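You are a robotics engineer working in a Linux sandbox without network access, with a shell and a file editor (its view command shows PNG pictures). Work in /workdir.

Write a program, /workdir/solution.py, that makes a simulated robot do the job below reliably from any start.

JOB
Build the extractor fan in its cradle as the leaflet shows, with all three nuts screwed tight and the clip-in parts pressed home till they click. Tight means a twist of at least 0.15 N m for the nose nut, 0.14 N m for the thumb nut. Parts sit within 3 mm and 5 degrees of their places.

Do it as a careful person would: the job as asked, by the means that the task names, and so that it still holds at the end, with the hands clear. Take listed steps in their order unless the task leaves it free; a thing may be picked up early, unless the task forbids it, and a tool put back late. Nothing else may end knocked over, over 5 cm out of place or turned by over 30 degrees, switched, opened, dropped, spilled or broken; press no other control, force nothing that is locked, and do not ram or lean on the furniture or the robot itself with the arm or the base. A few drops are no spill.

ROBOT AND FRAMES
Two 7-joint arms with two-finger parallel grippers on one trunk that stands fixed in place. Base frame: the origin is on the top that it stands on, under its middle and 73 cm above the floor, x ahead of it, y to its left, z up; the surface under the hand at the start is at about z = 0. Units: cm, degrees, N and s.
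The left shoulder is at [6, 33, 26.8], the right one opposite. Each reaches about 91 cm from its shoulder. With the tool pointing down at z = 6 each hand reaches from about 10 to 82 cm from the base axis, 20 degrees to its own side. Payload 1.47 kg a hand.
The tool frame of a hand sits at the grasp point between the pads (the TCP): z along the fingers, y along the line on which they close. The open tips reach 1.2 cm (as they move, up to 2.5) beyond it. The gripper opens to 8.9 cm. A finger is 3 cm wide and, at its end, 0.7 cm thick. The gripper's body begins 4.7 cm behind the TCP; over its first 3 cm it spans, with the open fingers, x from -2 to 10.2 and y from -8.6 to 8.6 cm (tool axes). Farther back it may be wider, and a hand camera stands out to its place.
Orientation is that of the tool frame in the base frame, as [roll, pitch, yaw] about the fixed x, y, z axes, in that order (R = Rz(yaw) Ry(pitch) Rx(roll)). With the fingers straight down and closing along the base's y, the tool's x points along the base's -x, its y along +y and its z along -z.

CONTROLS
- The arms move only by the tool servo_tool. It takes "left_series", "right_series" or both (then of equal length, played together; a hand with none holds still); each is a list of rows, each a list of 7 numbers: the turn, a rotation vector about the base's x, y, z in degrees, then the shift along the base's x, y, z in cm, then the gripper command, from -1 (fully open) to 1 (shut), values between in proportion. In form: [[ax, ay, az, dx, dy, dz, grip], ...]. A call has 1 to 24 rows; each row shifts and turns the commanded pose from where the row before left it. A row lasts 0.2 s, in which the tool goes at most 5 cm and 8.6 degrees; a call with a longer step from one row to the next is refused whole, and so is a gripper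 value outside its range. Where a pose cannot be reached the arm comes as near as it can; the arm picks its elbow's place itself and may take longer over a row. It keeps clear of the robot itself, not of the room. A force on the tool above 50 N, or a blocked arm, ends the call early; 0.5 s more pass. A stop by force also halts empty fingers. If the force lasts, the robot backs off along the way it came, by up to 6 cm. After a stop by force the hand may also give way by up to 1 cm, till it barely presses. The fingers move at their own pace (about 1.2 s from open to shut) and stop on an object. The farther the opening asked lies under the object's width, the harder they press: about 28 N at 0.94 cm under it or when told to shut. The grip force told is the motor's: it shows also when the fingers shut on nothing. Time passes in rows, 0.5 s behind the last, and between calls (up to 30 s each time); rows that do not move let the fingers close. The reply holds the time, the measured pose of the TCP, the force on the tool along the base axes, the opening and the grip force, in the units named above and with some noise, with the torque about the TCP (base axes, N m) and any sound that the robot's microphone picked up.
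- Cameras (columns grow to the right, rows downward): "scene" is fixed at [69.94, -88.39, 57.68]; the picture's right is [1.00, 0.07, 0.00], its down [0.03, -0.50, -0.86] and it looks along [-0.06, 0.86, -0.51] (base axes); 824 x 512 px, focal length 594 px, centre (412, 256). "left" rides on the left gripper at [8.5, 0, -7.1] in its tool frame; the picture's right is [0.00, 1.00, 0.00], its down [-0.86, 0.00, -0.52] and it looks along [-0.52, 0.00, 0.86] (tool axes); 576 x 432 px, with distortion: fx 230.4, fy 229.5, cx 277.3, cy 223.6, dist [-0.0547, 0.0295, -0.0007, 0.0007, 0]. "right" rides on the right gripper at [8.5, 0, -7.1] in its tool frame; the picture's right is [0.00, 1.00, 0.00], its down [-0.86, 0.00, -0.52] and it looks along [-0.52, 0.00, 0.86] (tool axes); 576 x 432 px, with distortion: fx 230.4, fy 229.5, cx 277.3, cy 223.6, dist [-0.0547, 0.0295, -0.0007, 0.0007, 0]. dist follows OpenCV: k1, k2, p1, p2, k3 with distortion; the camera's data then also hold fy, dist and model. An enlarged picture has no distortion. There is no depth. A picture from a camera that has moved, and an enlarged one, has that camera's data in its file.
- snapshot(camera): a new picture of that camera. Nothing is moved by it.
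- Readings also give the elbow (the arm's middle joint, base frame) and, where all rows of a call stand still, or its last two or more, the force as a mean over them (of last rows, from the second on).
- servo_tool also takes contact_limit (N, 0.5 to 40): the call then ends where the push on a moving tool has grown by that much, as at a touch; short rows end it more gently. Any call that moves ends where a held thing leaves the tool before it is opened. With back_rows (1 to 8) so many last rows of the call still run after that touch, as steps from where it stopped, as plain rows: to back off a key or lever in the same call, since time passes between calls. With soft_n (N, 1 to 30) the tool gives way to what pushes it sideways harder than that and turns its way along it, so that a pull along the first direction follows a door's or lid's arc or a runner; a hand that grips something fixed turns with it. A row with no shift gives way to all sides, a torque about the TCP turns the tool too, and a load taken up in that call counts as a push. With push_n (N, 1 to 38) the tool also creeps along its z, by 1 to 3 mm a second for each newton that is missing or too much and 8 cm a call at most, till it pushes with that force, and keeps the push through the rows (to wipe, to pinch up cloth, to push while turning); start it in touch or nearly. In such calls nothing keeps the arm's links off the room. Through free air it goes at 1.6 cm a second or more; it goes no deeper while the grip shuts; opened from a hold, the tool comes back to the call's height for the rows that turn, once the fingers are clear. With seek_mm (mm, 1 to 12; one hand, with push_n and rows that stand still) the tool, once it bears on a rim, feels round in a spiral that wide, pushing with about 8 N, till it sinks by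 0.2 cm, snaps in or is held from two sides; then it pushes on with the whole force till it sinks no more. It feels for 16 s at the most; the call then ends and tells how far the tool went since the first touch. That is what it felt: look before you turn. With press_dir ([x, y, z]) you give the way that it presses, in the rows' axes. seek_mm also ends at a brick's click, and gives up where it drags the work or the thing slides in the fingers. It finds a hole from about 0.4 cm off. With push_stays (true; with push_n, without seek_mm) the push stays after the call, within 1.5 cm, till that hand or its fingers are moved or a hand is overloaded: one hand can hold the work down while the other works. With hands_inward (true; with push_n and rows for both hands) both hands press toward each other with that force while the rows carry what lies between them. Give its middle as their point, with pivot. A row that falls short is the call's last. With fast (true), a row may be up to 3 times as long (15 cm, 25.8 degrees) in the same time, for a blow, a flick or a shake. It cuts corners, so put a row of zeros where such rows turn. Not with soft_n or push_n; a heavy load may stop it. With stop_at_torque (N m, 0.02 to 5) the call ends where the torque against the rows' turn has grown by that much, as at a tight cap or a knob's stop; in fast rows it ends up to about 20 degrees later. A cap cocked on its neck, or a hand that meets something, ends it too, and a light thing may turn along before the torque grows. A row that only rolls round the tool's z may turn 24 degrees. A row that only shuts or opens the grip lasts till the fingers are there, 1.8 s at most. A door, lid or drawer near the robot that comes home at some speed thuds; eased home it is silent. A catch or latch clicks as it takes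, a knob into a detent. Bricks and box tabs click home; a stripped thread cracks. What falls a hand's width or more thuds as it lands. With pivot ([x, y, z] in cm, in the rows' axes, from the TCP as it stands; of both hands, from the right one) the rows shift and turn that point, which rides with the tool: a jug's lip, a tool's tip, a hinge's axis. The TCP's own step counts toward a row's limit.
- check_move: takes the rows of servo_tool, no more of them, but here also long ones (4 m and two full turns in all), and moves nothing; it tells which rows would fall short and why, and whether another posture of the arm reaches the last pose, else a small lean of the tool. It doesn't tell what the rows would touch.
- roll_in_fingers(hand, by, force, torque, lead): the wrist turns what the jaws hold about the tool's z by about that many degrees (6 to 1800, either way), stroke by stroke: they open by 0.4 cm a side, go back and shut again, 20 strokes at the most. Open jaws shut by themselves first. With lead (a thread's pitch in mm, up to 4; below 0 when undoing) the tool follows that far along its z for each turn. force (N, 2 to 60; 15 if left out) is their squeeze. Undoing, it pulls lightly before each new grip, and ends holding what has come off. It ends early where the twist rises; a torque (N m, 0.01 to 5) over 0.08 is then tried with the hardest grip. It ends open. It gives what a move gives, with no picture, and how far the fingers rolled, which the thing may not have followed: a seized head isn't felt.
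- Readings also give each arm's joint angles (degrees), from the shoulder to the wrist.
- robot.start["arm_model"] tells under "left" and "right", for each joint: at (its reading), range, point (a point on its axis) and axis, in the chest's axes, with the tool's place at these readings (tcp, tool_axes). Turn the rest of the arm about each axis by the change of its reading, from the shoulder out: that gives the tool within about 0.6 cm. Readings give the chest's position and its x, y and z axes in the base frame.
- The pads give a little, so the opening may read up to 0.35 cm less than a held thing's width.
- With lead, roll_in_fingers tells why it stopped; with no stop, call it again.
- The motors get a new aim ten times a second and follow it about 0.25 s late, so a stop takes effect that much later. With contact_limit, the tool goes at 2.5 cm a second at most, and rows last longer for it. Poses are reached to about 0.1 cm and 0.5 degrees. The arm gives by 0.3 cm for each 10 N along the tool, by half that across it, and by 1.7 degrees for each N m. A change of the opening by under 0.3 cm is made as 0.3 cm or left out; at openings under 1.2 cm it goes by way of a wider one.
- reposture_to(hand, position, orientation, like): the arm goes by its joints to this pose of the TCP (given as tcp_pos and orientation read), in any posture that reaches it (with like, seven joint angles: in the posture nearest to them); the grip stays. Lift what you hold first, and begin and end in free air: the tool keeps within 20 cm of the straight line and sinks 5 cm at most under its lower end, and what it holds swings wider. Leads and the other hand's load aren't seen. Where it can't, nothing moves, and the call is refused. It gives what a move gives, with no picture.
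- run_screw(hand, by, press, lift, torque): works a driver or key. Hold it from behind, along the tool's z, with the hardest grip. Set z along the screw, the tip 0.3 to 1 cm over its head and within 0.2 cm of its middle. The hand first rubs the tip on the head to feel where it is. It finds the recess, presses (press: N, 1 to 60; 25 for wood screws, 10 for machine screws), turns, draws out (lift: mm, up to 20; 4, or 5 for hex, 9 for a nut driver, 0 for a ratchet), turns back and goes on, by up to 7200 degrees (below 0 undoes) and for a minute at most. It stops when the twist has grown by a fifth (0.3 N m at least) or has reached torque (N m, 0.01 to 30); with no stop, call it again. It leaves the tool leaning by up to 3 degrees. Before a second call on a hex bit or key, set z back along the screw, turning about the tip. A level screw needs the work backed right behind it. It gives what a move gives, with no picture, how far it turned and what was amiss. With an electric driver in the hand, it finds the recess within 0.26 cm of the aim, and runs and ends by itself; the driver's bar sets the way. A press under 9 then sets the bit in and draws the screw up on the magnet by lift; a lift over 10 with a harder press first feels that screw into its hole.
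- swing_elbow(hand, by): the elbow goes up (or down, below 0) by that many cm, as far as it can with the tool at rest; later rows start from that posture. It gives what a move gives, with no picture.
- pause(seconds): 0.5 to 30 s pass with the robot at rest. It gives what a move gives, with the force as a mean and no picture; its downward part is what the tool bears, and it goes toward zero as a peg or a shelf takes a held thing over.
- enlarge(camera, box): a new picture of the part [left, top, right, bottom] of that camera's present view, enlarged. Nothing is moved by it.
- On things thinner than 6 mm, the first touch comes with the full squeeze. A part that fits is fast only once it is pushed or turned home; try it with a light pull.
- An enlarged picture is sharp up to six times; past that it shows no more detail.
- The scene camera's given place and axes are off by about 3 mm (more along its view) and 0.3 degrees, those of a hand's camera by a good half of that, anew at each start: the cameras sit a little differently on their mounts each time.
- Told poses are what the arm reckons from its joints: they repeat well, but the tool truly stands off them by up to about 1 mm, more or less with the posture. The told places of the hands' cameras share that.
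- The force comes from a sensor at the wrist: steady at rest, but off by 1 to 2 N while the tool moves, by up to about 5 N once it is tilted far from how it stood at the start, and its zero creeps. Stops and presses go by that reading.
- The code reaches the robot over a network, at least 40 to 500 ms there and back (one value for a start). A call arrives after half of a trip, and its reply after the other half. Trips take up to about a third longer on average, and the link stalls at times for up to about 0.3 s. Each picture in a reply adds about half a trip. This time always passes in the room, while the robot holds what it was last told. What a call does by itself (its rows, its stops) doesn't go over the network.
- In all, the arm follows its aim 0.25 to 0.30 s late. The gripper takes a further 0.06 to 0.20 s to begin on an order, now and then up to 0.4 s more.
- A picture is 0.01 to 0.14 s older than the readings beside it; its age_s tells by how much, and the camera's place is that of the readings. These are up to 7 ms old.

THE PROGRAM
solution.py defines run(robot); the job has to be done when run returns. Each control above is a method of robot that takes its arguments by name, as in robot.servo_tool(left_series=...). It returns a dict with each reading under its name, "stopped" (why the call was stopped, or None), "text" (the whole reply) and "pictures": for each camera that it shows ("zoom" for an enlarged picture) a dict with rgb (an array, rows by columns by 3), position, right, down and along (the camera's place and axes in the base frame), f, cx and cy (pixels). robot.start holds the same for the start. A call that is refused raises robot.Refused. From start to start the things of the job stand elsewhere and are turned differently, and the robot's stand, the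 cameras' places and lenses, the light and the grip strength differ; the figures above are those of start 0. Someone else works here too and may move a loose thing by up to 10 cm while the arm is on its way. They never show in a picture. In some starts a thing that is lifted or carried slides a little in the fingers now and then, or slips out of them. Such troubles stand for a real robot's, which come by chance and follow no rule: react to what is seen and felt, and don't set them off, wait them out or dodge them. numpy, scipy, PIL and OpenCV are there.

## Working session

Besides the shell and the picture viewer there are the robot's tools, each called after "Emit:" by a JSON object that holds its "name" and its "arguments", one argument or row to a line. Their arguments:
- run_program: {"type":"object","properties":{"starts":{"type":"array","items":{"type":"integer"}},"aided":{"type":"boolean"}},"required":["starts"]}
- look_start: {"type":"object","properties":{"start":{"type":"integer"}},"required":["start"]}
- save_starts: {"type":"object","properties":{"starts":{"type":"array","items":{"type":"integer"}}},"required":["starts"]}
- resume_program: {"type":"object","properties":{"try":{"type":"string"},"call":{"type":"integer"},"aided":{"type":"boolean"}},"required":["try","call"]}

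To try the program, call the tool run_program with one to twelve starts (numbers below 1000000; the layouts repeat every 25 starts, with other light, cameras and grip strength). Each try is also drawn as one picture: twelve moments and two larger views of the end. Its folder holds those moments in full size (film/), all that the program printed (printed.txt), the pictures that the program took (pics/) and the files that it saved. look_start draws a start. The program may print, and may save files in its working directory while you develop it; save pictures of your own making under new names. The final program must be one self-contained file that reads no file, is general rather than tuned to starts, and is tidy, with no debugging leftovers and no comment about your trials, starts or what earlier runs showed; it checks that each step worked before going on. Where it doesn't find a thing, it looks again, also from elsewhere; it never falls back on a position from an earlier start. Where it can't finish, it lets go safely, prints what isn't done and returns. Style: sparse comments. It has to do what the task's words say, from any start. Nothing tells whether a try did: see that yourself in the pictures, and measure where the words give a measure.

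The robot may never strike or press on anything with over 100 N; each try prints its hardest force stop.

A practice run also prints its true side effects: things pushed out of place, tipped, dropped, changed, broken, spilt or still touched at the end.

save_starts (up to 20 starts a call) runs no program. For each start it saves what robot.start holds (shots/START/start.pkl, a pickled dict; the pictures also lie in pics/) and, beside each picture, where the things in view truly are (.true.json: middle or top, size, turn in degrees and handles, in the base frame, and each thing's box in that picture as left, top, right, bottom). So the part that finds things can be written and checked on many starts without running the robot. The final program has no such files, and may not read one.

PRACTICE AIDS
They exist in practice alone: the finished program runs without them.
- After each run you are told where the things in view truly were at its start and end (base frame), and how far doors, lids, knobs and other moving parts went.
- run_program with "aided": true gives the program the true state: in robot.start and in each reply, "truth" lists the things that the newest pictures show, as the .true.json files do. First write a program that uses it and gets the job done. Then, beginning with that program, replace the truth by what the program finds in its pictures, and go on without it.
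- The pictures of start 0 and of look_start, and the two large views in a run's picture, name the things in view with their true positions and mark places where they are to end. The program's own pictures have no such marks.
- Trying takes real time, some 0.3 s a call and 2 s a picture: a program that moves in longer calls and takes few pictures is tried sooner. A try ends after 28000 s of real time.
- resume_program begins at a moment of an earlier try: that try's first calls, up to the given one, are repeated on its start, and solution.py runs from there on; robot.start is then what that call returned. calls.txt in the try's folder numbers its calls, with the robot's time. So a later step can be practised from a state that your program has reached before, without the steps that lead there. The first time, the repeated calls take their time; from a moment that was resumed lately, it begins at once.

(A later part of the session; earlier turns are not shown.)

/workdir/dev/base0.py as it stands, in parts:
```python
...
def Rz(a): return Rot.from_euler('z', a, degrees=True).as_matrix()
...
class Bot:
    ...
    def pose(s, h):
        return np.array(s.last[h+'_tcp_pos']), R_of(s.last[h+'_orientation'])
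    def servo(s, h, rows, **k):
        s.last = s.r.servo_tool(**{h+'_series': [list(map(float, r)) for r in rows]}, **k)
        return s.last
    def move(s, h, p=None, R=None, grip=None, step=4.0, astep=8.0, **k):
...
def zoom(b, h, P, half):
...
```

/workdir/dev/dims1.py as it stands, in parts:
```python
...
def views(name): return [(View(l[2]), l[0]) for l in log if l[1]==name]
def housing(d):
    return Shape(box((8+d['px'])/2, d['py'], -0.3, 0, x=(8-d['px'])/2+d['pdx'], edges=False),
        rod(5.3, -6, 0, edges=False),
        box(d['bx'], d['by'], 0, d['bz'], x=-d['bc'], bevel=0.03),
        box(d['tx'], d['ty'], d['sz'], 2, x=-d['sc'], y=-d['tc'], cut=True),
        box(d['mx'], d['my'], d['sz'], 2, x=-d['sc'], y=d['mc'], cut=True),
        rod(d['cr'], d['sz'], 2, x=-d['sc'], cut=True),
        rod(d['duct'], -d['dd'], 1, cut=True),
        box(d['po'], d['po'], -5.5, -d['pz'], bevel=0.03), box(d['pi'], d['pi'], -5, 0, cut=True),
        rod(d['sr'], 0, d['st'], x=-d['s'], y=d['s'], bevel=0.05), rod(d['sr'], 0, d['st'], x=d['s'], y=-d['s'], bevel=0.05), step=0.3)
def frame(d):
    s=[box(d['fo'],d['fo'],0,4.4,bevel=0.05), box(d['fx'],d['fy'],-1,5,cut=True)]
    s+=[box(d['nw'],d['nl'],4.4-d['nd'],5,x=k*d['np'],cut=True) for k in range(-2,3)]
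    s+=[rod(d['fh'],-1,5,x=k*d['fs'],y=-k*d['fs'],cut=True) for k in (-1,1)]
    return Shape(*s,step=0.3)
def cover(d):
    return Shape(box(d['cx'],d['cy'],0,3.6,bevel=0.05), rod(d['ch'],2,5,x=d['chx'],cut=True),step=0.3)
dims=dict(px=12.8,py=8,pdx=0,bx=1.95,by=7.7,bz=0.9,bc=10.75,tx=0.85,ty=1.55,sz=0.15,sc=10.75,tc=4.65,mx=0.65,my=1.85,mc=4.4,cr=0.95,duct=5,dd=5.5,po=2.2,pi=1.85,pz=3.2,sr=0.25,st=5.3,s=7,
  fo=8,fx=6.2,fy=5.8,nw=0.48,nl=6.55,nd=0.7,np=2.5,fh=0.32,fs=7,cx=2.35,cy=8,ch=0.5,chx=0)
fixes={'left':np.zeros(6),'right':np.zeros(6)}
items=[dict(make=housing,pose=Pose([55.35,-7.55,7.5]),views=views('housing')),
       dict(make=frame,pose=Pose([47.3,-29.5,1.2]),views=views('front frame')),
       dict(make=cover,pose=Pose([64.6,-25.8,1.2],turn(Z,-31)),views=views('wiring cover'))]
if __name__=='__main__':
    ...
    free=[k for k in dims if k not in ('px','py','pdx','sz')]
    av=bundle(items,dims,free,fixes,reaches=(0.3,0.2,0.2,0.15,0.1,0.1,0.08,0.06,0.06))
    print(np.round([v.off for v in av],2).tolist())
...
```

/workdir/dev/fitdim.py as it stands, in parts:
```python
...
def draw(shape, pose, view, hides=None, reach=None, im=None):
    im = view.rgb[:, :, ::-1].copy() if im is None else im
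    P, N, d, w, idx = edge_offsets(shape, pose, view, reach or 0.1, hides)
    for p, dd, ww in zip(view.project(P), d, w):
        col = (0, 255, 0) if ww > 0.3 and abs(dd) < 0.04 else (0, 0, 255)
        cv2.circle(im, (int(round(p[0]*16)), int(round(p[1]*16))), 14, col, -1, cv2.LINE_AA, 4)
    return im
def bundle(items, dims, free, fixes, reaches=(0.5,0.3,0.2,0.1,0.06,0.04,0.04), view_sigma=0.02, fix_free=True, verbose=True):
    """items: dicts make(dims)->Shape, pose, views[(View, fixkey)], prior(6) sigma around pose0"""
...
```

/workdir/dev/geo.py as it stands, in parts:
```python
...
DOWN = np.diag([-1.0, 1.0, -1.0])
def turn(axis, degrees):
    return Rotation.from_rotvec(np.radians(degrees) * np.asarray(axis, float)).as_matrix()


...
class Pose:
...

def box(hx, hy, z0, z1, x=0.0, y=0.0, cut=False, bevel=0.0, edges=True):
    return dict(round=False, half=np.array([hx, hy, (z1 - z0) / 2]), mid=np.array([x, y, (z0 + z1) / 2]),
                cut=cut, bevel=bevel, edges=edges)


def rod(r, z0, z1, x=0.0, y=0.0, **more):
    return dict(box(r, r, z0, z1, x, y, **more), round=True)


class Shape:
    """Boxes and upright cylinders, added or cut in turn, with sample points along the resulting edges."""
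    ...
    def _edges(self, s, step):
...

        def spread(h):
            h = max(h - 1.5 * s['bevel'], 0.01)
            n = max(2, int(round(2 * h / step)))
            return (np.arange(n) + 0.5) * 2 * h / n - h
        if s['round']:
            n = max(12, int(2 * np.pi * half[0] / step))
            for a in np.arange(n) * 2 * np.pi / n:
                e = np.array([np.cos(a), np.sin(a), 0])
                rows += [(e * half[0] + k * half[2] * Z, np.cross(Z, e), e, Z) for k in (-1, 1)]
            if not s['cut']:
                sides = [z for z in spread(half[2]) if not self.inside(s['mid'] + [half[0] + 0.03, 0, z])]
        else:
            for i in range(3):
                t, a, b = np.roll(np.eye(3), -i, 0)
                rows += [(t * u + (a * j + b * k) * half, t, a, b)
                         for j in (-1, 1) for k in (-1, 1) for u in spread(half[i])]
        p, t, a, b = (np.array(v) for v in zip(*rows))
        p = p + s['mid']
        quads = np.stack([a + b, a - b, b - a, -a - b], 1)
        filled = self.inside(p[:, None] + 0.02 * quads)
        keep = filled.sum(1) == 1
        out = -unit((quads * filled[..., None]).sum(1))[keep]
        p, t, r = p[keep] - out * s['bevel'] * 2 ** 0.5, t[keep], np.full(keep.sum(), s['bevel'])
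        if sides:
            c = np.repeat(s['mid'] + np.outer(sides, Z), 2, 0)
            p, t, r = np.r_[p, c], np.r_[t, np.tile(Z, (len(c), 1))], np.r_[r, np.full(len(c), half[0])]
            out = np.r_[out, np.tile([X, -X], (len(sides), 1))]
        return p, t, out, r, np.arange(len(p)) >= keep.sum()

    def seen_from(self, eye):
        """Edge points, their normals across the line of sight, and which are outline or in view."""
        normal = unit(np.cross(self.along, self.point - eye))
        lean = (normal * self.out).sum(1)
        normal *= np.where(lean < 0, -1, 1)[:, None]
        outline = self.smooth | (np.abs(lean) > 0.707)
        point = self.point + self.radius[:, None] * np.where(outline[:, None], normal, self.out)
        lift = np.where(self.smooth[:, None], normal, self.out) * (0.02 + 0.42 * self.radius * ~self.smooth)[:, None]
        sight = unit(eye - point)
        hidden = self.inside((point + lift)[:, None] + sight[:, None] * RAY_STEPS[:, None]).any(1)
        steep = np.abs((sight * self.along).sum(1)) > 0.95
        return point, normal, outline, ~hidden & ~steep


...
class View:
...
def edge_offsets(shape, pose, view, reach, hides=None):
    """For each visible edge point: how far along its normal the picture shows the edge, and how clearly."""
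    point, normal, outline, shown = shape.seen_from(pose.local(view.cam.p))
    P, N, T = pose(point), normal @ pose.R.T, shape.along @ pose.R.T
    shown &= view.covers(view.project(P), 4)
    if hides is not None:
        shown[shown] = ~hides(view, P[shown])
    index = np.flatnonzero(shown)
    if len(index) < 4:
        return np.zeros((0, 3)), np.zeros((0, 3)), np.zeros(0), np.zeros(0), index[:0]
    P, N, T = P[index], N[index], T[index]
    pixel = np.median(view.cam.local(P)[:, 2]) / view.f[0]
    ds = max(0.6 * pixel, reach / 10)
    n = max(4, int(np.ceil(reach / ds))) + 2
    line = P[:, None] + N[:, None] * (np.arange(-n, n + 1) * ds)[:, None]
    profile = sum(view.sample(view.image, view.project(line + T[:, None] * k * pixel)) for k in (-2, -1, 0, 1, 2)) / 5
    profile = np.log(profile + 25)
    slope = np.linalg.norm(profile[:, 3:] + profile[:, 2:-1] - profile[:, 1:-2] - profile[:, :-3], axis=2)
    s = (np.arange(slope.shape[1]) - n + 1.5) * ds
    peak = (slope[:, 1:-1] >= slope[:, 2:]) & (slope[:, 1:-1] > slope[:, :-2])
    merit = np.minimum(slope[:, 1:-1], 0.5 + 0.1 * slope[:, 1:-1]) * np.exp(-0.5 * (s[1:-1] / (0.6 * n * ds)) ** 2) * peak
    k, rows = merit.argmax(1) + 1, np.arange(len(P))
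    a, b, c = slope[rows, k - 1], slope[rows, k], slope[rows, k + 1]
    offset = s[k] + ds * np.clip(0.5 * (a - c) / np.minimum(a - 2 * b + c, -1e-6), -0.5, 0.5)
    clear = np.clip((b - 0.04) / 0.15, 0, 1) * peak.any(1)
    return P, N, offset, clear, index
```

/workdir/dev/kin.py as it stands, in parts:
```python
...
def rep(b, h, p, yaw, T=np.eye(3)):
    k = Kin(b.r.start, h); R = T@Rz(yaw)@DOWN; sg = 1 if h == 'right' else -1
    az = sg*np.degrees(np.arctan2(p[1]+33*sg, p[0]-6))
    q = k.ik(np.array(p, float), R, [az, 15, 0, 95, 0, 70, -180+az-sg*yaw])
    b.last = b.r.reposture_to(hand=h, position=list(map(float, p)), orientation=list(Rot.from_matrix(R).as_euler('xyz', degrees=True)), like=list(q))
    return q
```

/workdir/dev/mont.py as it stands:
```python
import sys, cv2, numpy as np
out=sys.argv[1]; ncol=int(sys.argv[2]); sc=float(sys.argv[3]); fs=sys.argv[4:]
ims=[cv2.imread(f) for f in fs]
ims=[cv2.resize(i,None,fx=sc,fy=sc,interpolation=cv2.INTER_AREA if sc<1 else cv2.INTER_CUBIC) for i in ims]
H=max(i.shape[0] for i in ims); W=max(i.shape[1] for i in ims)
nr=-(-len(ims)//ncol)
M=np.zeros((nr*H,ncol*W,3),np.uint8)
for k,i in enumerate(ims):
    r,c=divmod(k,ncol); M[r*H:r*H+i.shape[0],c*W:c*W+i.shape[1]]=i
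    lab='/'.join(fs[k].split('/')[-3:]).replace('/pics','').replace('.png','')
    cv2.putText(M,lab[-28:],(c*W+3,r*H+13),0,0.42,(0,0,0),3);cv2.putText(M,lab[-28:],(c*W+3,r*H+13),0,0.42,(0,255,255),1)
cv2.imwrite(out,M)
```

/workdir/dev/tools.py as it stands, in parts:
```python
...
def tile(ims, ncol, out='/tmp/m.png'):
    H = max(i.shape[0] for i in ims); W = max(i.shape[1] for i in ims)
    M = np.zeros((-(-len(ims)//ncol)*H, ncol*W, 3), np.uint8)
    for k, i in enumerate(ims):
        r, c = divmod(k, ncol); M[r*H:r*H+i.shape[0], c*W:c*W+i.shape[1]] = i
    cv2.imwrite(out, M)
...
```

View /tmp/m.png

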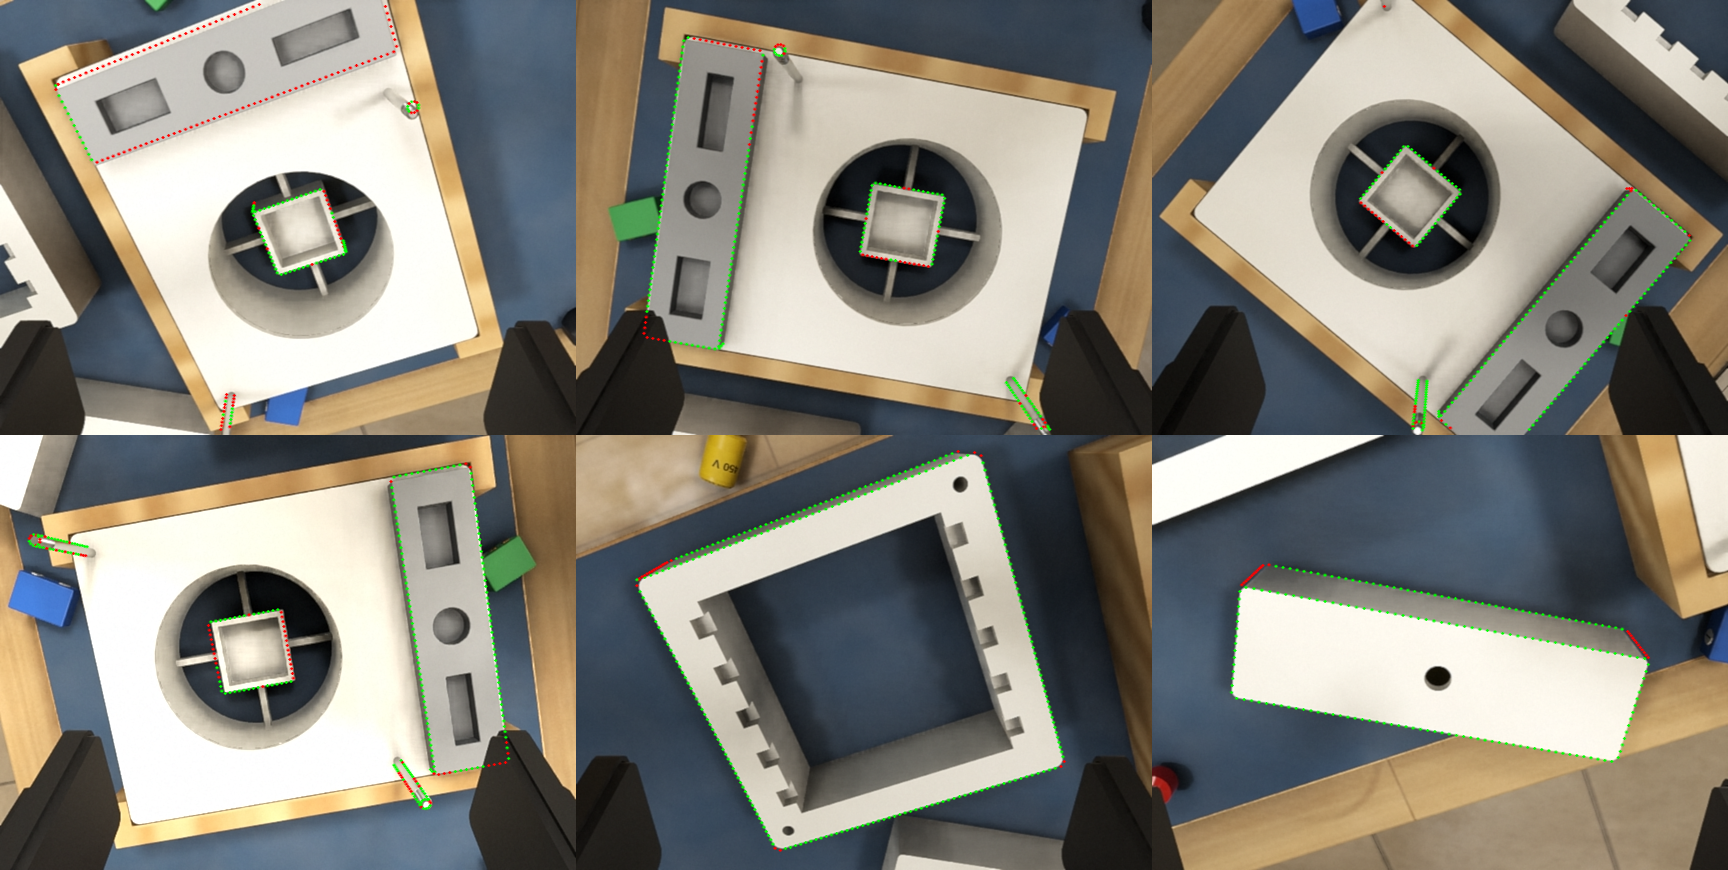

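```bash
cd /workdir/dev && python3 - <<'EOF'
s=open('geo.py').read()
s=s.replace("cut=False, bevel=0.0, edges=True):","cut=False, bevel=0.0, corner=0.0, edges=True):")
s=s.replace("cut=cut, bevel=bevel, edges=edges)","cut=cut, bevel=bevel, corner=max(corner, bevel), edges=edges)")
s=s.replace("""        def spread(h):
            h = max(h - 1.5 * s['bevel'], 0.01)
""","""        def spread(h, spare):
            h = max(h - spare, 0.01)
""")
s=s.replace("sides = [z for z in spread(half[2]) if","sides = [z for z in spread(half[2], s['bevel']) if")
s=s.replace("for j in (-1, 1) for k in (-1, 1) for u in spread(half[i])]","for j in (-1, 1) for k in (-1, 1) for u in spread(half[i], s['corner' if i < 2 else 'bevel'])]")
s=s.replace("""        p, t, r = p[keep] - out * s['bevel'] * 2 ** 0.5, t[keep], np.full(keep.sum(), s['bevel'])
""","""        t = t[keep]
        r = np.where(t[:, 2] > 0.5, s['corner'], s['bevel'])
        p = p[keep] - out * r[:, None] * 2 ** 0.5
""")
s=s.replace("""        steep = np.abs((sight * self.along).sum(1)) > 0.95
        return point, normal, outline, ~hidden & ~steep""","""        vague = (np.abs((sight * self.along).sum(1)) > 0.95) | (~outline & (self.radius > 0.16))
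        return point, normal, outline, ~hidden & ~vague""")
open('geo.py','w').write(s)
s=open('dims1.py').read()
s=s.replace("d['sz'], 2,","d['sz'], d['bz'],").replace("-d['dd'], 1, cut","-d['dd'], 0, cut").replace("rod(5.3, -6, 0,","rod(5.3, -d['dd'], 0,").replace("-5, 0, cut=True","-5, -d['pz'], cut=True")
s=s.replace("0,4.4,bevel=0.05), box(d['fx'],d['fy'],-1,5,","0,4.4,bevel=0.03,corner=0.5), box(d['fx'],d['fy'],0,4.4,").replace("4.4-d['nd'],5,","4.4-d['nd'],4.4,").replace("rod(d['fh'],-1,5,","rod(d['fh'],0,4.4,")
s=s.replace("0,3.6,bevel=0.05), rod(d['ch'],2,5,","0,3.6,bevel=0.03,corner=0.3), rod(d['ch'],2,3.6,")
s=s.replace("[55.35,-7.55,7.5]","[55.35,-7.55,7.1]")
s=s.replace("views=views('front frame'))","views=views('front frame'),prior=[5,5,.02,1,1,1])").replace("views=views('wiring cover'))","views=views('wiring cover'),prior=[5,5,.02,1,1,1])")
open('dims1.py','w').write(s)
EOF
python3 dims1.py
```

```text
res [0.035 0.638] {}
fix left [-0.16  -0.291 -0.265] [-0.367  0.156 -0.121]
fix right [ 0.071 -0.368  0.058] [-0.161 -0.002 -0.212]
pose [55.339 -7.532  6.878] [-0.12  0.61  0.19]
pose [ 47.392 -29.572   1.252] [ 0.06 -0.06  0.15]
pose [ 64.691 -25.899   1.224] [-1.000e-02 -5.000e-02 -3.055e+01]
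res [0.009 0.897] {'bx': 1.954, 'by': 7.623, 'bz': 0.971, 'bc': 10.602, 'tx': 0.849, 'ty': 1.546, 'sc': 10.581, 'tc': 4.589, 'mx': 0.651, 'my': 1.846, 'mc': 4.402, 'cr': 0.94, 'duct': 4.974, 'dd': 5.816, 'po': 2.237, 'pi': 1.846, 'pz': 3.807, 'sr': 0.221, 'st': 5.297, 's': 6.956, 'fo': 8.03, 'fx': 6.175, 'fy': 5.772, 'nw': 0.479, 'nl': 6.519, 'nd': 0.7, 'np': 2.496, 'fh': 0.276, 'fs': 6.945, 'cx': 2.347, 'cy': 8.01, 'ch': 0.501, 'chx': 0.001}
fix left [-0.134 -0.059 -0.203] [ 0.045  0.087 -0.011]
fix right [ 0.088 -0.254  0.088] [ 0.071 -0.027 -0.061]
pose [55.296 -7.534  7.077] [-0.03 -0.05  0.03]
pose [ 47.394 -29.572   1.206] [ 0.01 -0.08 -0.01]
pose [ 64.694 -25.896   1.2  ] [ 2.000e-02 -9.000e-02 -3.071e+01]
[[-0.11, 0.01, -0.01], [-0.09, 0.01, -0.01], [-0.07, 0.05, -0.0], [-0.07, 0.04, 0.01], [-0.12, 0.01, -0.01], [-0.08, 0.01, 0.0], [0.1, -0.05, 0.03], [0.14, -0.03, -0.0], [0.1, -0.01, -0.02], [0.1, -0.04, -0.01], [0.12, -0.02, 0.02], [0.01, 0.02, 0.0], [-0.0, 0.01, 0.0], [-0.01, -0.03, -0.01], [0.01, 0.01, 0.01], [0.01, -0.0, -0.01], [-0.02, -0.01, -0.01]]
```

View /tmp/m.png

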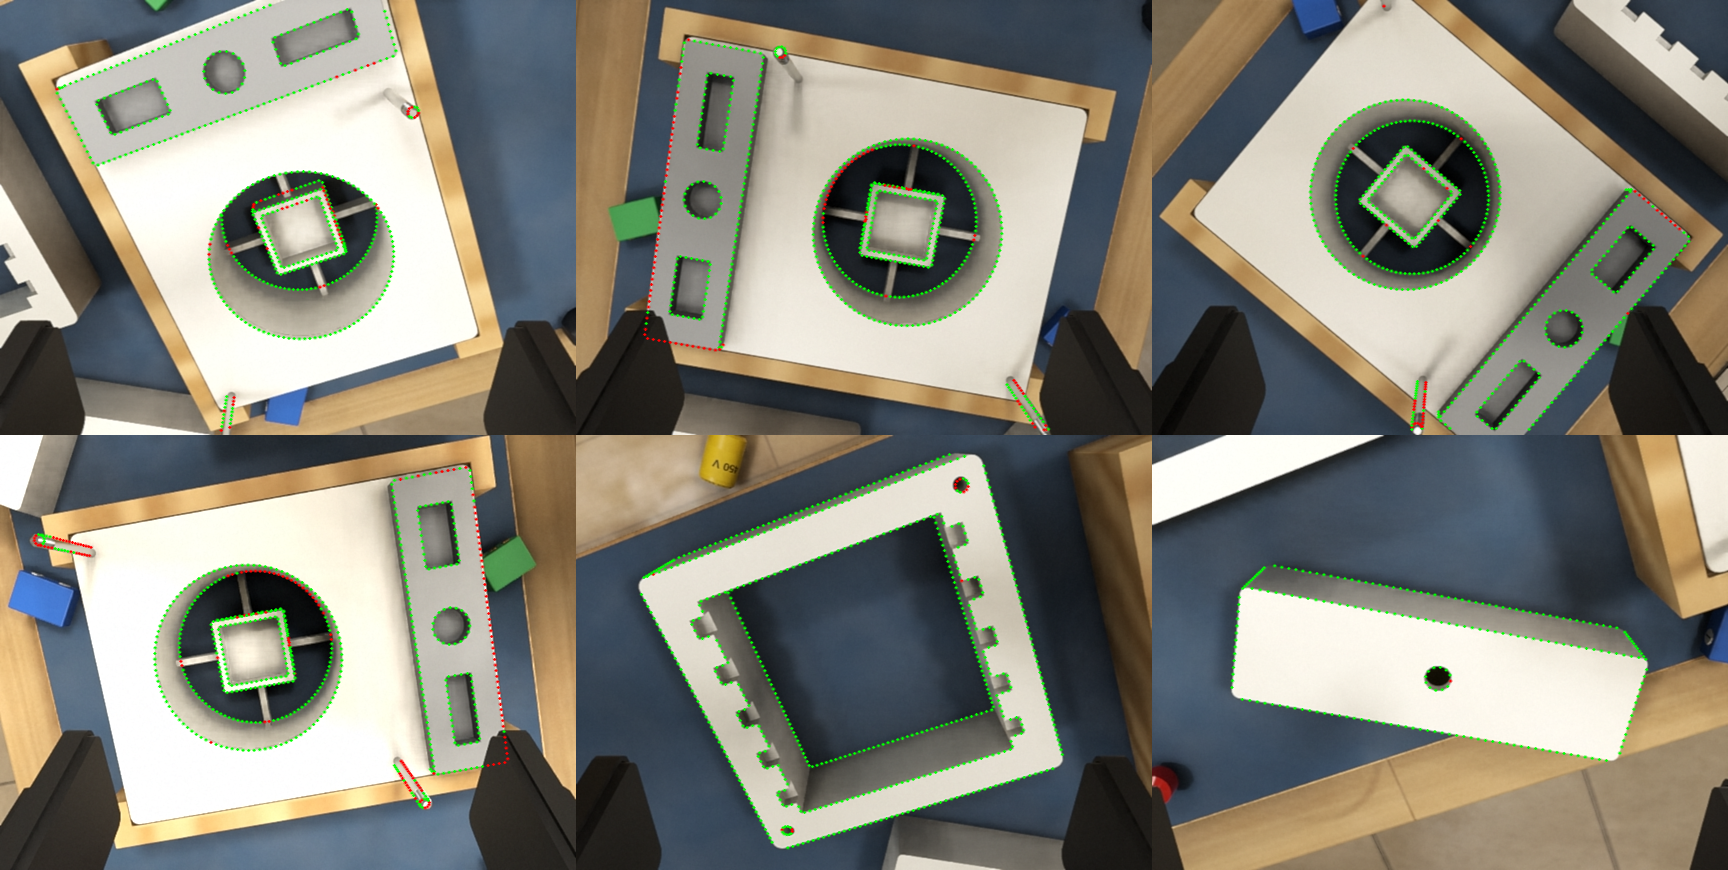

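```bash
cd /workdir/dev && python3 - <<'EOF'
s=open('geo.py').read()
s=s.replace("""    profile = np.log(profile + 25)
    slope = np.linalg.norm(profile[:, 3:] + profile[:, 2:-1] - profile[:, 1:-2] - profile[:, :-3], axis=2)
""","""    slope = np.linalg.norm(profile[:, 3:] + profile[:, 2:-1] - profile[:, 1:-2] - profile[:, :-3], axis=2)
    slope /= profile.mean((1, 2))[:, None] + 25
""")
open('geo.py','w').write(s)
s=open('dims1.py').read()
s=s.replace("px=12.8,","px=12.7,").replace("by=7.7,bz=0.9,bc=10.75","by=7.6,bz=1.0,bc=10.6").replace("sc=10.75,tc=4.65","sc=10.6,tc=4.6").replace("dd=5.5","dd=5.8").replace("pz=3.2","pz=3.8")
s=s.replace("av=bundle(items,dims,free,fixes,","av=bundle(items,dims,free,fixes,view_sigma=0.05,")
open('dims1.py','w').write(s)
EOF
python3 dims1.py | tail -7; cat > dims2.py <<'EOF'
exec(open('/workdir/dev/fitdim.py').read())
log=pickle.load(open('../runs/009_start0/log.pkl','rb'))
def views(name): return [(View(l[2]), l[0]) for l in log if l[1]==name]
_,fixes,_=pickle.load(open('dims1.pkl','rb'))
motor=lambda d: Shape(box(d['mb'],d['mb'],0,d['mh'],bevel=0.05), rod(d['dr'],d['mh'],d['dh'],bevel=0.03), rod(d['cr'],d['dh'],d['chh'],bevel=0.05), rod(d['sr'],d['chh'],d['sh'],bevel=0.05),step=0.15)
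hood=lambda d: Shape(box(d['hb'],d['hb'],0,d['hh'],bevel=0.05), rod(d['hr'],1,d['hh'],cut=True),step=0.15)
imp=lambda d: Shape(rod(d['ir'],0,d['ih'],bevel=0.05), rod(d['ihr'],0,d['ih'],cut=True),step=0.15)
nose=lambda d: Shape(rod(d['nr'],0,d['nh'],bevel=0.15),step=0.15)
thumb=lambda d: Shape(rod(d['tr'],0,d['th'],bevel=0.1),step=0.15)
slat=lambda d: Shape(box(d['sx'],d['sy'],0,d['sz'],bevel=0.05),step=0.3)
dims=dict(mb=1.8,mh=3.0,dr=1.35,dh=3.1,cr=0.55,chh=3.9,sr=0.3,sh=7.4,hb=2.2,hh=2.0,hr=0.8,ir=1.5,ih=2.8,ihr=0.32,nr=1.35,nh=1.7,tr=1.0,th=1.7,sx=0.45,sy=6.5,sz=1.6)
pr=[5,5,.1,.02,.02,1]
items=[dict(make=motor,pose=Pose([67.7,27.2,1.2],turn(Z,8)),views=views('fan motor'),prior=pr),
 dict(make=hood,pose=Pose([52.5,14.9,1.2],turn(Z,24)),views=views('motor hood'),prior=pr),
 dict(make=imp,pose=Pose([41.5,14.4,1.2]),views=views('impeller'),prior=[5,5,.05,.02,.02,.001]),
 dict(make=nose,pose=Pose([69,8.3,1.2]),views=views('nose nut'),prior=[5,5,.05,.02,.02,.001]),
 dict(make=thumb,pose=Pose([60.5,17.4,1.2]),views=views('thumb nut'),prior=[5,5,.05,.02,.02,.001]),
 dict(make=slat,pose=Pose([48.8,27.5,1.2]),views=views('grille slat'),prior=pr)]
fixes={'left':fixes['left']}
bundle(items,dims,[],fixes,reaches=(0.4,0.3,0.2,0.2),fix_free=False)
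av=bundle(items,dims,list(dims),fixes,reaches=(0.3,0.2,0.2,0.15,0.1,0.1,0.08,0.06,0.06),fix_free=False)
ims=[draw(it['make'](dims),it['pose'],v)[:,60:516] for it in items for v,k in it['views']]
tile([cv2.resize(ims[i],None,fx=.85,fy=.85) for i in (0,1,2,3,4,6,7,8,9,10,11,12,13,14,15)],5)
EOF
python3 dims2.py | tail -8
```

```text
res [0.007 0.916] {'bx': 1.945, 'by': 7.607, 'bz': 0.985, 'bc': 10.594, 'tx': 0.861, 'ty': 1.557, 'sc': 10.581, 'tc': 4.592, 'mx': 0.662, 'my': 1.857, 'mc': 4.399, 'cr': 0.952, 'duct': 4.982, 'dd': 5.807, 'po': 2.21, 'pi': 1.854, 'pz': 3.804, 'sr': 0.207, 'st': 5.438, 's': 6.946, 'fo': 8.024, 'fx': 6.19, 'fy': 5.789, 'nw': 0.489, 'nl': 6.539, 'nd': 0.7, 'np': 2.5, 'fh': 0.289, 'fs': 6.951, 'cx': 2.338, 'cy': 8.003, 'ch': 0.523, 'chx': 0.001}
fix left [-0.136 -0.02  -0.221] [ 0.104  0.095 -0.004]
fix right [ 0.097 -0.243  0.081] [ 0.081 -0.044 -0.068]
pose [55.294 -7.535  7.096] [-0.01 -0.08  0.  ]
pose [ 47.388 -29.575   1.198] [ 0.02 -0.05 -0.01]
pose [ 64.697 -25.896   1.2  ] [ 1.000e-02 -9.000e-02 -3.071e+01]
[[-0.12, 0.01, 0.0], [-0.09, 0.02, -0.01], [-0.09, 0.04, -0.01], [-0.09, 0.05, -0.0], [-0.12, 0.01, -0.02], [-0.09, 0.03, -0.0], [0.12, -0.05, 0.02], [0.14, -0.04, 0.01], [0.11, -0.01, -0.01], [0.1, -0.03, -0.01], [0.13, -0.04, 0.02], [0.0, 0.02, 0.01], [0.01, 0.01, 0.01], [-0.01, -0.04, -0.0], [0.01, 0.02, 0.02], [0.01, -0.0, -0.0], [-0.02, -0.02, -0.02]]
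res [0.013 0.855] {'mb': 1.768, 'mh': 2.81, 'dr': 1.544, 'dh': 2.876, 'cr': 0.598, 'chh': 3.682, 'sr': 0.277, 'sh': 7.417, 'hb': 2.179, 'hh': 2.002, 'hr': 0.802, 'ir': 1.613, 'ih': 2.781, 'ihr': 0.323, 'nr': 1.368, 'nh': 1.553, 'tr': 1.022, 'th': 1.557, 'sx': 0.446, 'sy': 6.484, 'sz': 1.572}
fix left [-0.136 -0.02  -0.221] [ 0.104  0.095 -0.004]
pose [67.613 27.19   1.105] [-0.02 -0.16  7.8 ]
pose [52.403 14.907  1.151] [-0.05 -0.83 23.87]
pose [41.478 14.409  1.219] [ 0.17 -1.58 -0.  ]
pose [68.902  8.276  1.179] [-1.3   0.31 -0.  ]
pose [60.4   17.401  1.194] [-0.    0.09 -0.  ]
pose [48.684 27.501  1.154] [ 0.09  0.17 -0.05]
```

View /tmp/m.png

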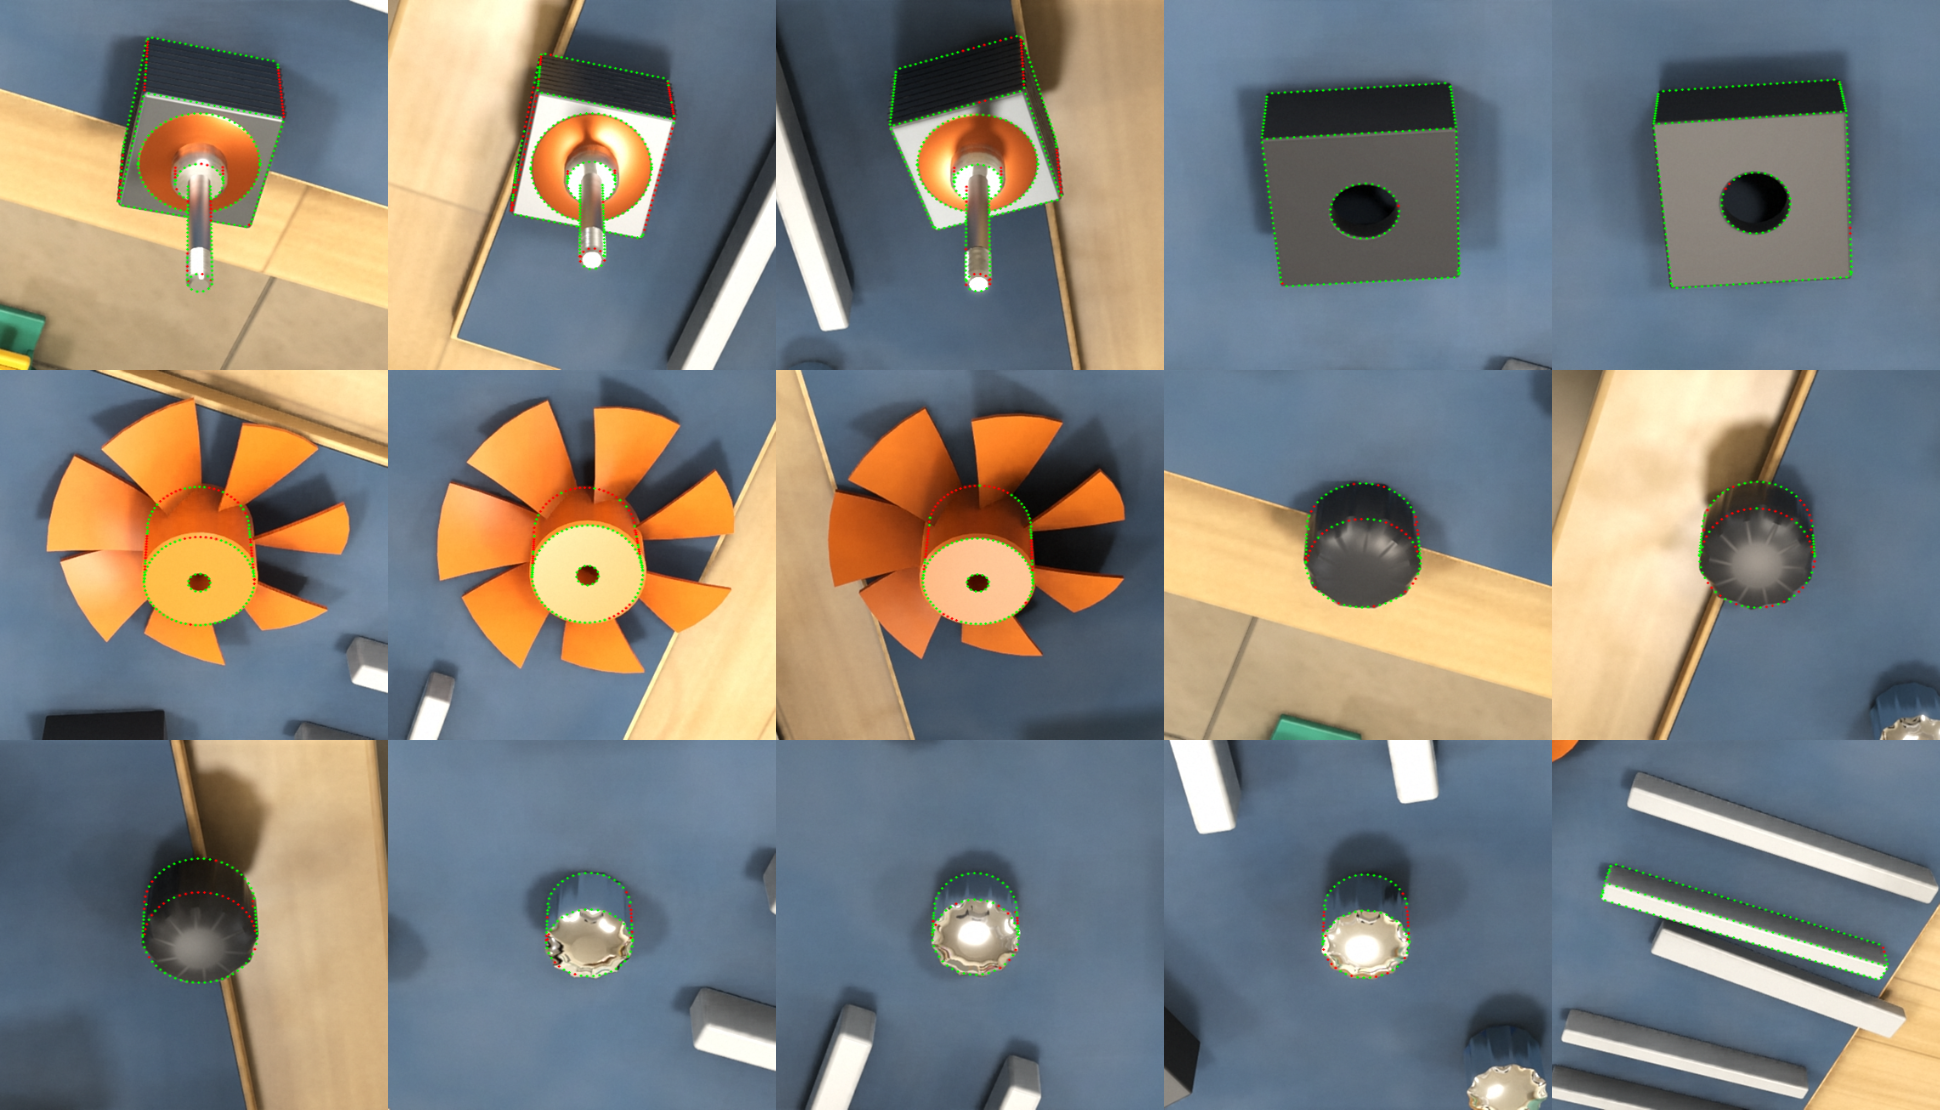

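```bash
cd /workdir/dev
cat > ph.py <<'EOF'
def tip(g): return -3.03+np.sqrt(5.5**2-(g/2-0.93)**2)
def gcmd(gap): return float(np.clip(1-gap/4.44, -1, 1))
def extra(b):
    known = ('time_s','left_','right_','chest','left j','right j')
    return ' | '.join(l for l in b.last['text'].split('\n') if not l.startswith(known))
def say(b, h, tag):
    l = b.last
    print(f"{tag}: {l[h+'_tcp_pos']} {l[h+'_orientation']} F={l[h+'_ft_force']} T={l[h+'_wrist_torque']} gap={l[h+'_finger_gap']} gf={l[h+'_grasp_force']} {extra(b)}")
def grip(b, h, gap):
    b.grip[h] = gcmd(gap); b.servo(h, [[0,0,0,0,0,0,b.grip[h]]])
def fine(b, h, p, R, tol=0.04, atol=0.35, n=5):
    for i in range(n):
        b.move(h, p, R); pp, RR = b.pose(h)
        if np.linalg.norm((pp-p)[:2]) < tol and np.degrees(Rot.from_matrix(RR@R.T).magnitude()) < atol: break
def truth(b, h, name, i=0):
    return [t for t in b.last.get('truth', []) if t['name'] == name]
def pick(b, h, xy, ztip, yaw, w, spare=1.6):
    R = Rz(yaw)@DOWN; z = ztip+tip(w)
    b.grip[h] = gcmd(w+spare)
    rep(b, h, [*xy, 20], yaw); grip(b, h, w+spare)
    b.move(h, [*xy, z+2], R); fine(b, h, np.array([*xy, z]), R); grip(b, h, 0); say(b, h, 'gripped')
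    b.move(h, [*xy, 20], R); say(b, h, 'lifted')
def down(b, h, dz, lim, tag='down', step=0.15):
    n = min(24, int(np.ceil(dz/step)))
    b.servo(h, [[0,0,0,0,0,-dz/n,b.grip[h]]]*n, contact_limit=lim); say(b, h, tag)
def push(b, h, n, rows=6, **k):
    b.servo(h, [[0,0,0,0,0,0,b.grip[h]]]*rows, push_n=n, **k); say(b, h, f'push{n}{k}')
def shot(b, h, P, half=4, *names):
    zoom(b, h, P, half)
    for t in b.r.snapshot(camera='scene').get('truth', []):
        if t['name'] in names: print('   truth', t['name'], t['centre'], t['yaw'], t['tilt'], t['foot_top_z'])
EOF
cat > e5.py <<'EOF'
def run(robot):
    b = Bot(robot); h = 'left'
    H = np.array([55.17, -7.5]); 
    rep(b, 'right', [42, -45, 32], -60)
    def over(z, yaw):
        rep(b, h, [*H, 22], yaw); b.move(h, [*H, z+1]); fine(b, h, np.array([*H, z]), Rz(yaw)@DOWN); say(b, h, 'over')
    def release(w):
        grip(b, h, w+1.0); p, R = b.pose(h); b.move(h, p+[0,0,12])
    pick(b, h, (67.61, 27.19), 3.1, 97.8, 3.6)
    shot(b, h, b.pose(h)[0]-[0,0,1], 4, 'fan motor')
    over(3.3+0.5+1.9+tip(3.6), 90)
    shot(b, h, [*H, 4], 4, 'fan motor')
    down(b, h, 3, 5); push(b, h, 10); push(b, h, 25); push(b, h, 36); release(3.6)
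    shot(b, h, [*H, 5], 5, 'fan motor')
    pick(b, h, (52.4, 14.9), 2.0, 114, 4.4)
    over(10+0.8+tip(4.4), 90)
    shot(b, h, [*H, 10], 4, 'motor hood')
    down(b, h, 3.5, 5); down(b, h, 4.5, 5);  push(b, h, 10); push(b, h, 25); push(b, h, 36); release(4.4)
    shot(b, h, [*H, 5], 5, 'motor hood')
    pick(b, h, (41.45, 14.41), 3.1, 90, 3.2)
    over(10+1.9+tip(3.2), 90)
    shot(b, h, [*H, 11], 5, 'impeller')
    down(b, h, 3, 5); down(b, h, 3, 5);  push(b, h, 10); push(b, h, 20); release(3.2)
    shot(b, h, [*H, 8], 5, 'impeller')
    pick(b, h, (68.9, 8.28), 1.6, 90, 2.75)
    over(10+0.4+tip(2.75), 90)
    shot(b, h, [*H, 10], 3, 'nose nut')
    down(b, h, 2, 3)
    shot(b, h, [*H, 10], 3, 'nose nut')
EOF
cat base0.py kin.py ph.py e5.py > ../solution.py
```

```text
(no output)
```

Emit:
{"name": "run_program", "arguments": {
  "starts": [0],
  "aided": true
}}

```text
start 0: the program ran to its end; ended at 134 s after 92 calls; force stops 0; side effects: xf nose is still touched; picture: runs/010_start0/film.png
truly, at the start (base frame, cm): fan motor middle [67.7, 27.2, 4.9], turned 98.0 degrees; impeller middle [41.5, 14.4, 2.6], turned 9.0 degrees; front frame middle [47.3, -29.5, 3.4], turned 90.0 degrees; motor hood middle [52.5, 14.9, 2.2], turned 24.0 degrees; nose nut middle [69.0, 8.3, 2.2], turned 140.0 degrees; terminal block middle [39.1, -10.1, 2.0], turned 23.0 degrees; capacitor middle [35.6, -32.7, 0.9], turned 48.0 degrees; timer module middle [67.8, -13.0, 1.8], turned -31.0 degrees; wiring cover middle [64.6, -25.8, 3.0], turned -121.0 degrees; pilot lens middle [66.3, -40.5, 2.0], turned -75.0 degrees; thumb nut middle [63.3, 12.0, 2.1], turned 90.0 degrees; thumb nut middle [60.5, 17.4, 2.1], turned 105.0 degrees; grille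 slat middle [62.3, 27.5, 2.0], turned 90.0 degrees; grille slat middle [57.8, 27.5, 2.0], turned 90.0 degrees; grille slat middle [51.7, 30.3, 1.7], turned -96.0 degrees; grille slat middle [48.8, 27.5, 2.0], turned 90.0 degrees
truly, at the end (base frame, cm): fan motor middle [55.2, -7.6, 5.6], turned 90.0 degrees; impeller middle [55.2, -7.6, 6.9], turned 10.0 degrees; front frame middle [47.3, -29.5, 3.4], turned 90.0 degrees; motor hood middle [55.3, -7.6, 4.3], turned 0.0 degrees; nose nut middle [55.2, -7.6, 10.3], turned 140.0 degrees; terminal block middle [39.1, -10.1, 2.0], turned 23.0 degrees; capacitor middle [35.6, -32.7, 0.9], turned 48.0 degrees; timer module middle [67.8, -13.0, 1.8], turned -31.0 degrees; wiring cover middle [64.6, -25.8, 3.0], turned -121.0 degrees; pilot lens middle [66.3, -40.5, 2.0], turned -75.0 degrees; thumb nut middle [63.3, 12.0, 2.1], turned 90.0 degrees; thumb nut middle [60.5, 17.4, 2.1], turned 105.0 degrees; grille slat middle [62.3, 27.5, 2.0], turned 90.0 degrees; grille slat middle [57.8, 27.5, 2.0], turned 90.0 degrees; grille slat middle [51.7, 30.3, 1.7], turned -96.0 degrees; grille slat middle [48.8, 27.5, 2.0], turned 90.0 degrees
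]
down: [55.16, -7.48, 9.53] [-179.8, 0.0, -89.8] F=[-0.1, 0.1, -0.1] T=[-0.02, 0.0, 0.01] gap=4.4 gf=27.6 
down: [55.24, -7.5, 6.57] [-179.9, 0.0, -89.8] F=[0.0, -0.2, 0.9] T=[0.06, 0.06, 0.0] gap=4.4 gf=27.5 stopped in row 19 (left hand): the force on the tool changed by as much as was asked; the commanded pose now lies on the row's line, as far along as the tool got
push10{}: [55.28, -7.51, 6.56] [-179.8, 0.0, -89.8] F=[-2.6, 3.2, 9.5] T=[0.11, 0.19, 0.0] gap=4.4 gf=27.1 
push25{}: [55.28, -7.46, 6.44] [-179.9, 0.0, -89.8] F=[-11.1, 9.8, 25.7] T=[0.32, 0.41, -0.02] gap=4.4 gf=27.8 heard: snap
push36{}: [55.29, -7.72, 5.7] [-179.8, -0.1, -89.9] F=[-12.4, 9.3, 30.7] T=[0.19, 0.42, 0.0] gap=4.4 gf=27.7 
   truth motor hood [55.3, -7.6, 4.3] 0.0 0 [3.3, 5.3]
gripped: [41.53, 14.43, 5.56] [179.9, 0.1, -90.0] F=[-0.4, -0.2, -0.1] T=[0.04, -0.03, 0.0] gap=3.36 gf=28.3 
lifted: [41.36, 14.44, 20.03] [-179.7, 0.0, -90.1] F=[0.3, -0.4, 0.0] T=[0.06, 0.04, 0.0] gap=3.36 gf=28.3 
over: [55.21, -7.53, 14.41] [-179.8, 0.2, -90.0] F=[0.4, -0.3, -0.1] T=[0.07, 0.06, 0.0] gap=3.36 gf=28.1 
   truth impeller [55.2, -7.6, 11.4] 9.0 0 [10.0, 12.8]
down: [55.21, -7.49, 11.35] [-179.8, 0.2, -90.0] F=[-0.2, -0.3, -0.3] T=[0.05, -0.05, 0.01] gap=3.36 gf=27.5 
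down: [55.25, -7.57, 9.88] [-179.8, 0.2, -90.0] F=[-0.3, 0.2, 0.3] T=[0.0, -0.03, 0.01] gap=3.36 gf=27.9 stopped in row 14 (left hand): the force on the tool changed by as much as was asked; the commanded pose now lies on the row's line, as far along as the tool got
push10{}: [55.3, -7.61, 9.87] [-179.7, 0.0, -90.0] F=[-2.2, 2.0, 9.7] T=[0.05, 0.12, -0.01] gap=3.36 gf=28.0 
push20{}: [55.35, -7.64, 9.83] [-179.7, -0.1, -90.0] F=[-7.2, 6.5, 20.1] T=[0.1, 0.26, -0.04] gap=3.36 gf=27.9 
   truth impeller [55.3, -7.7, 6.9] 10.0 0 [5.5, 8.3]
gripped: [68.88, 8.31, 4.13] [-179.6, 0.0, -90.3] F=[0.3, -0.4, 0.0] T=[0.09, 0.05, 0.0] gap=2.75 gf=28.4 
lifted: [68.87, 8.25, 19.96] [179.7, -0.2, -89.8] F=[0.3, -0.4, -0.5] T=[0.07, 0.05, 0.0] gap=2.75 gf=27.8 
over: [55.21, -7.5, 12.81] [179.9, 0.1, -90.0] F=[0.1, 0.1, -0.5] T=[-0.01, 0.02, 0.01] gap=2.75 gf=28.2 
   truth nose nut [55.2, -7.5, 10.8] 140.0 1 [9.9, 11.8]
down: [55.19, -7.5, 12.21] [179.9, 0.1, -90.0] F=[0.0, 0.1, -0.1] T=[0.0, 0.0, 0.01] gap=2.75 gf=27.6 stopped in row 7 (left hand): the force on the tool changed by as much as was asked; the commanded pose now lies on the row's line, as far along as the tool got
   truth nose nut [55.2, -7.6, 10.3] 140.0 1 [9.3, 11.2]
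```

```bash
cd /workdir; head -17 runs/010_start0/printed.txt | cut -c1-200;  python3 dev/mont.py /tmp/m.png 5 0.66 $(ls runs/010_start0/pics/*zoom.png)
```

```text
gripped: [67.63, 27.24, 5.58] [-180.0, 0.1, -82.2] F=[1.2, 0.4, -0.3] T=[-0.05, -0.06, 0.02] gap=3.6 gf=27.9 
lifted: [67.57, 27.19, 19.92] [179.9, 0.1, -82.2] F=[0.4, 0.3, -1.9] T=[-0.04, 0.05, 0.0] gap=3.6 gf=28.2 
   truth fan motor [67.6, 27.1, 19.2] 98.0 0 [15.5, 22.9]
over: [55.12, -7.47, 8.11] [179.7, 0.3, -89.6] F=[0.5, -0.3, -2.4] T=[0.05, 0.08, 0.0] gap=3.6 gf=28.1 
   truth fan motor [55.1, -7.6, 7.4] 90.0 0 [3.7, 11.2]
down: [55.14, -7.48, 7.66] [179.7, 0.4, -89.6] F=[0.1, -0.3, -1.6] T=[0.03, 0.03, 0.01] gap=3.6 gf=28.2 stopped in row 7 (left hand): the force on the tool changed by as much as was asked; the command
push10{}: [55.22, -7.48, 6.24] [-179.9, 0.1, -89.5] F=[-1.8, 3.5, 7.2] T=[-0.01, -0.04, -0.01] gap=3.6 gf=27.8 
push25{}: [55.27, -7.5, 6.23] [-179.9, 0.1, -89.9] F=[-9.2, 9.7, 23.4] T=[0.29, 0.31, -0.16] gap=3.6 gf=27.9 
push36{}: [55.32, -7.69, 5.72] [-179.9, -0.1, -89.9] F=[-12.4, 11.6, 34.0] T=[0.3, 0.5, -0.13] gap=3.6 gf=28.0 
   truth fan motor [55.3, -7.6, 5.6] 90.0 0 [1.9, 9.3]
gripped: [52.39, 14.9, 4.34] [179.9, 0.1, -65.8] F=[-0.5, 0.4, 0.0] T=[-0.07, -0.08, 0.01] gap=4.4 gf=27.1 
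lifted: [52.37, 14.98, 19.98] [179.9, 0.2, -65.8] F=[-0.4, 0.0, -0.7] T=[0.0, -0.06, 0.01] gap=4.4 gf=27.9 
over: [55.2, -7.5, 13.21] [-179.8, 0.0, -89.8] F=[0.1, -0.2, -0.3] T=[0.04, 0.02, 0.0] gap=4.4 gf=27.5 
   truth motor hood [55.2, -7.6, 11.0] 0.0 0 [10.0, 12.0]
down: [55.16, -7.48, 9.53] [-179.8, 0.0, -89.8] F=[-0.1, 0.1, -0.1] T=[-0.02, 0.0, 0.01] gap=4.4 gf=27.6 
down: [55.24, -7.5, 6.57] [-179.9, 0.0, -89.8] F=[0.0, -0.2, 0.9] T=[0.06, 0.06, 0.0] gap=4.4 gf=27.5 stopped in row 19 (left hand): the force on the tool changed by as much as was asked; the commande
push10{}: [55.28, -7.51, 6.56] [-179.8, 0.0, -89.8] F=[-2.6, 3.2, 9.5] T=[0.11, 0.19, 0.0] gap=4.4 gf=27.1 
```

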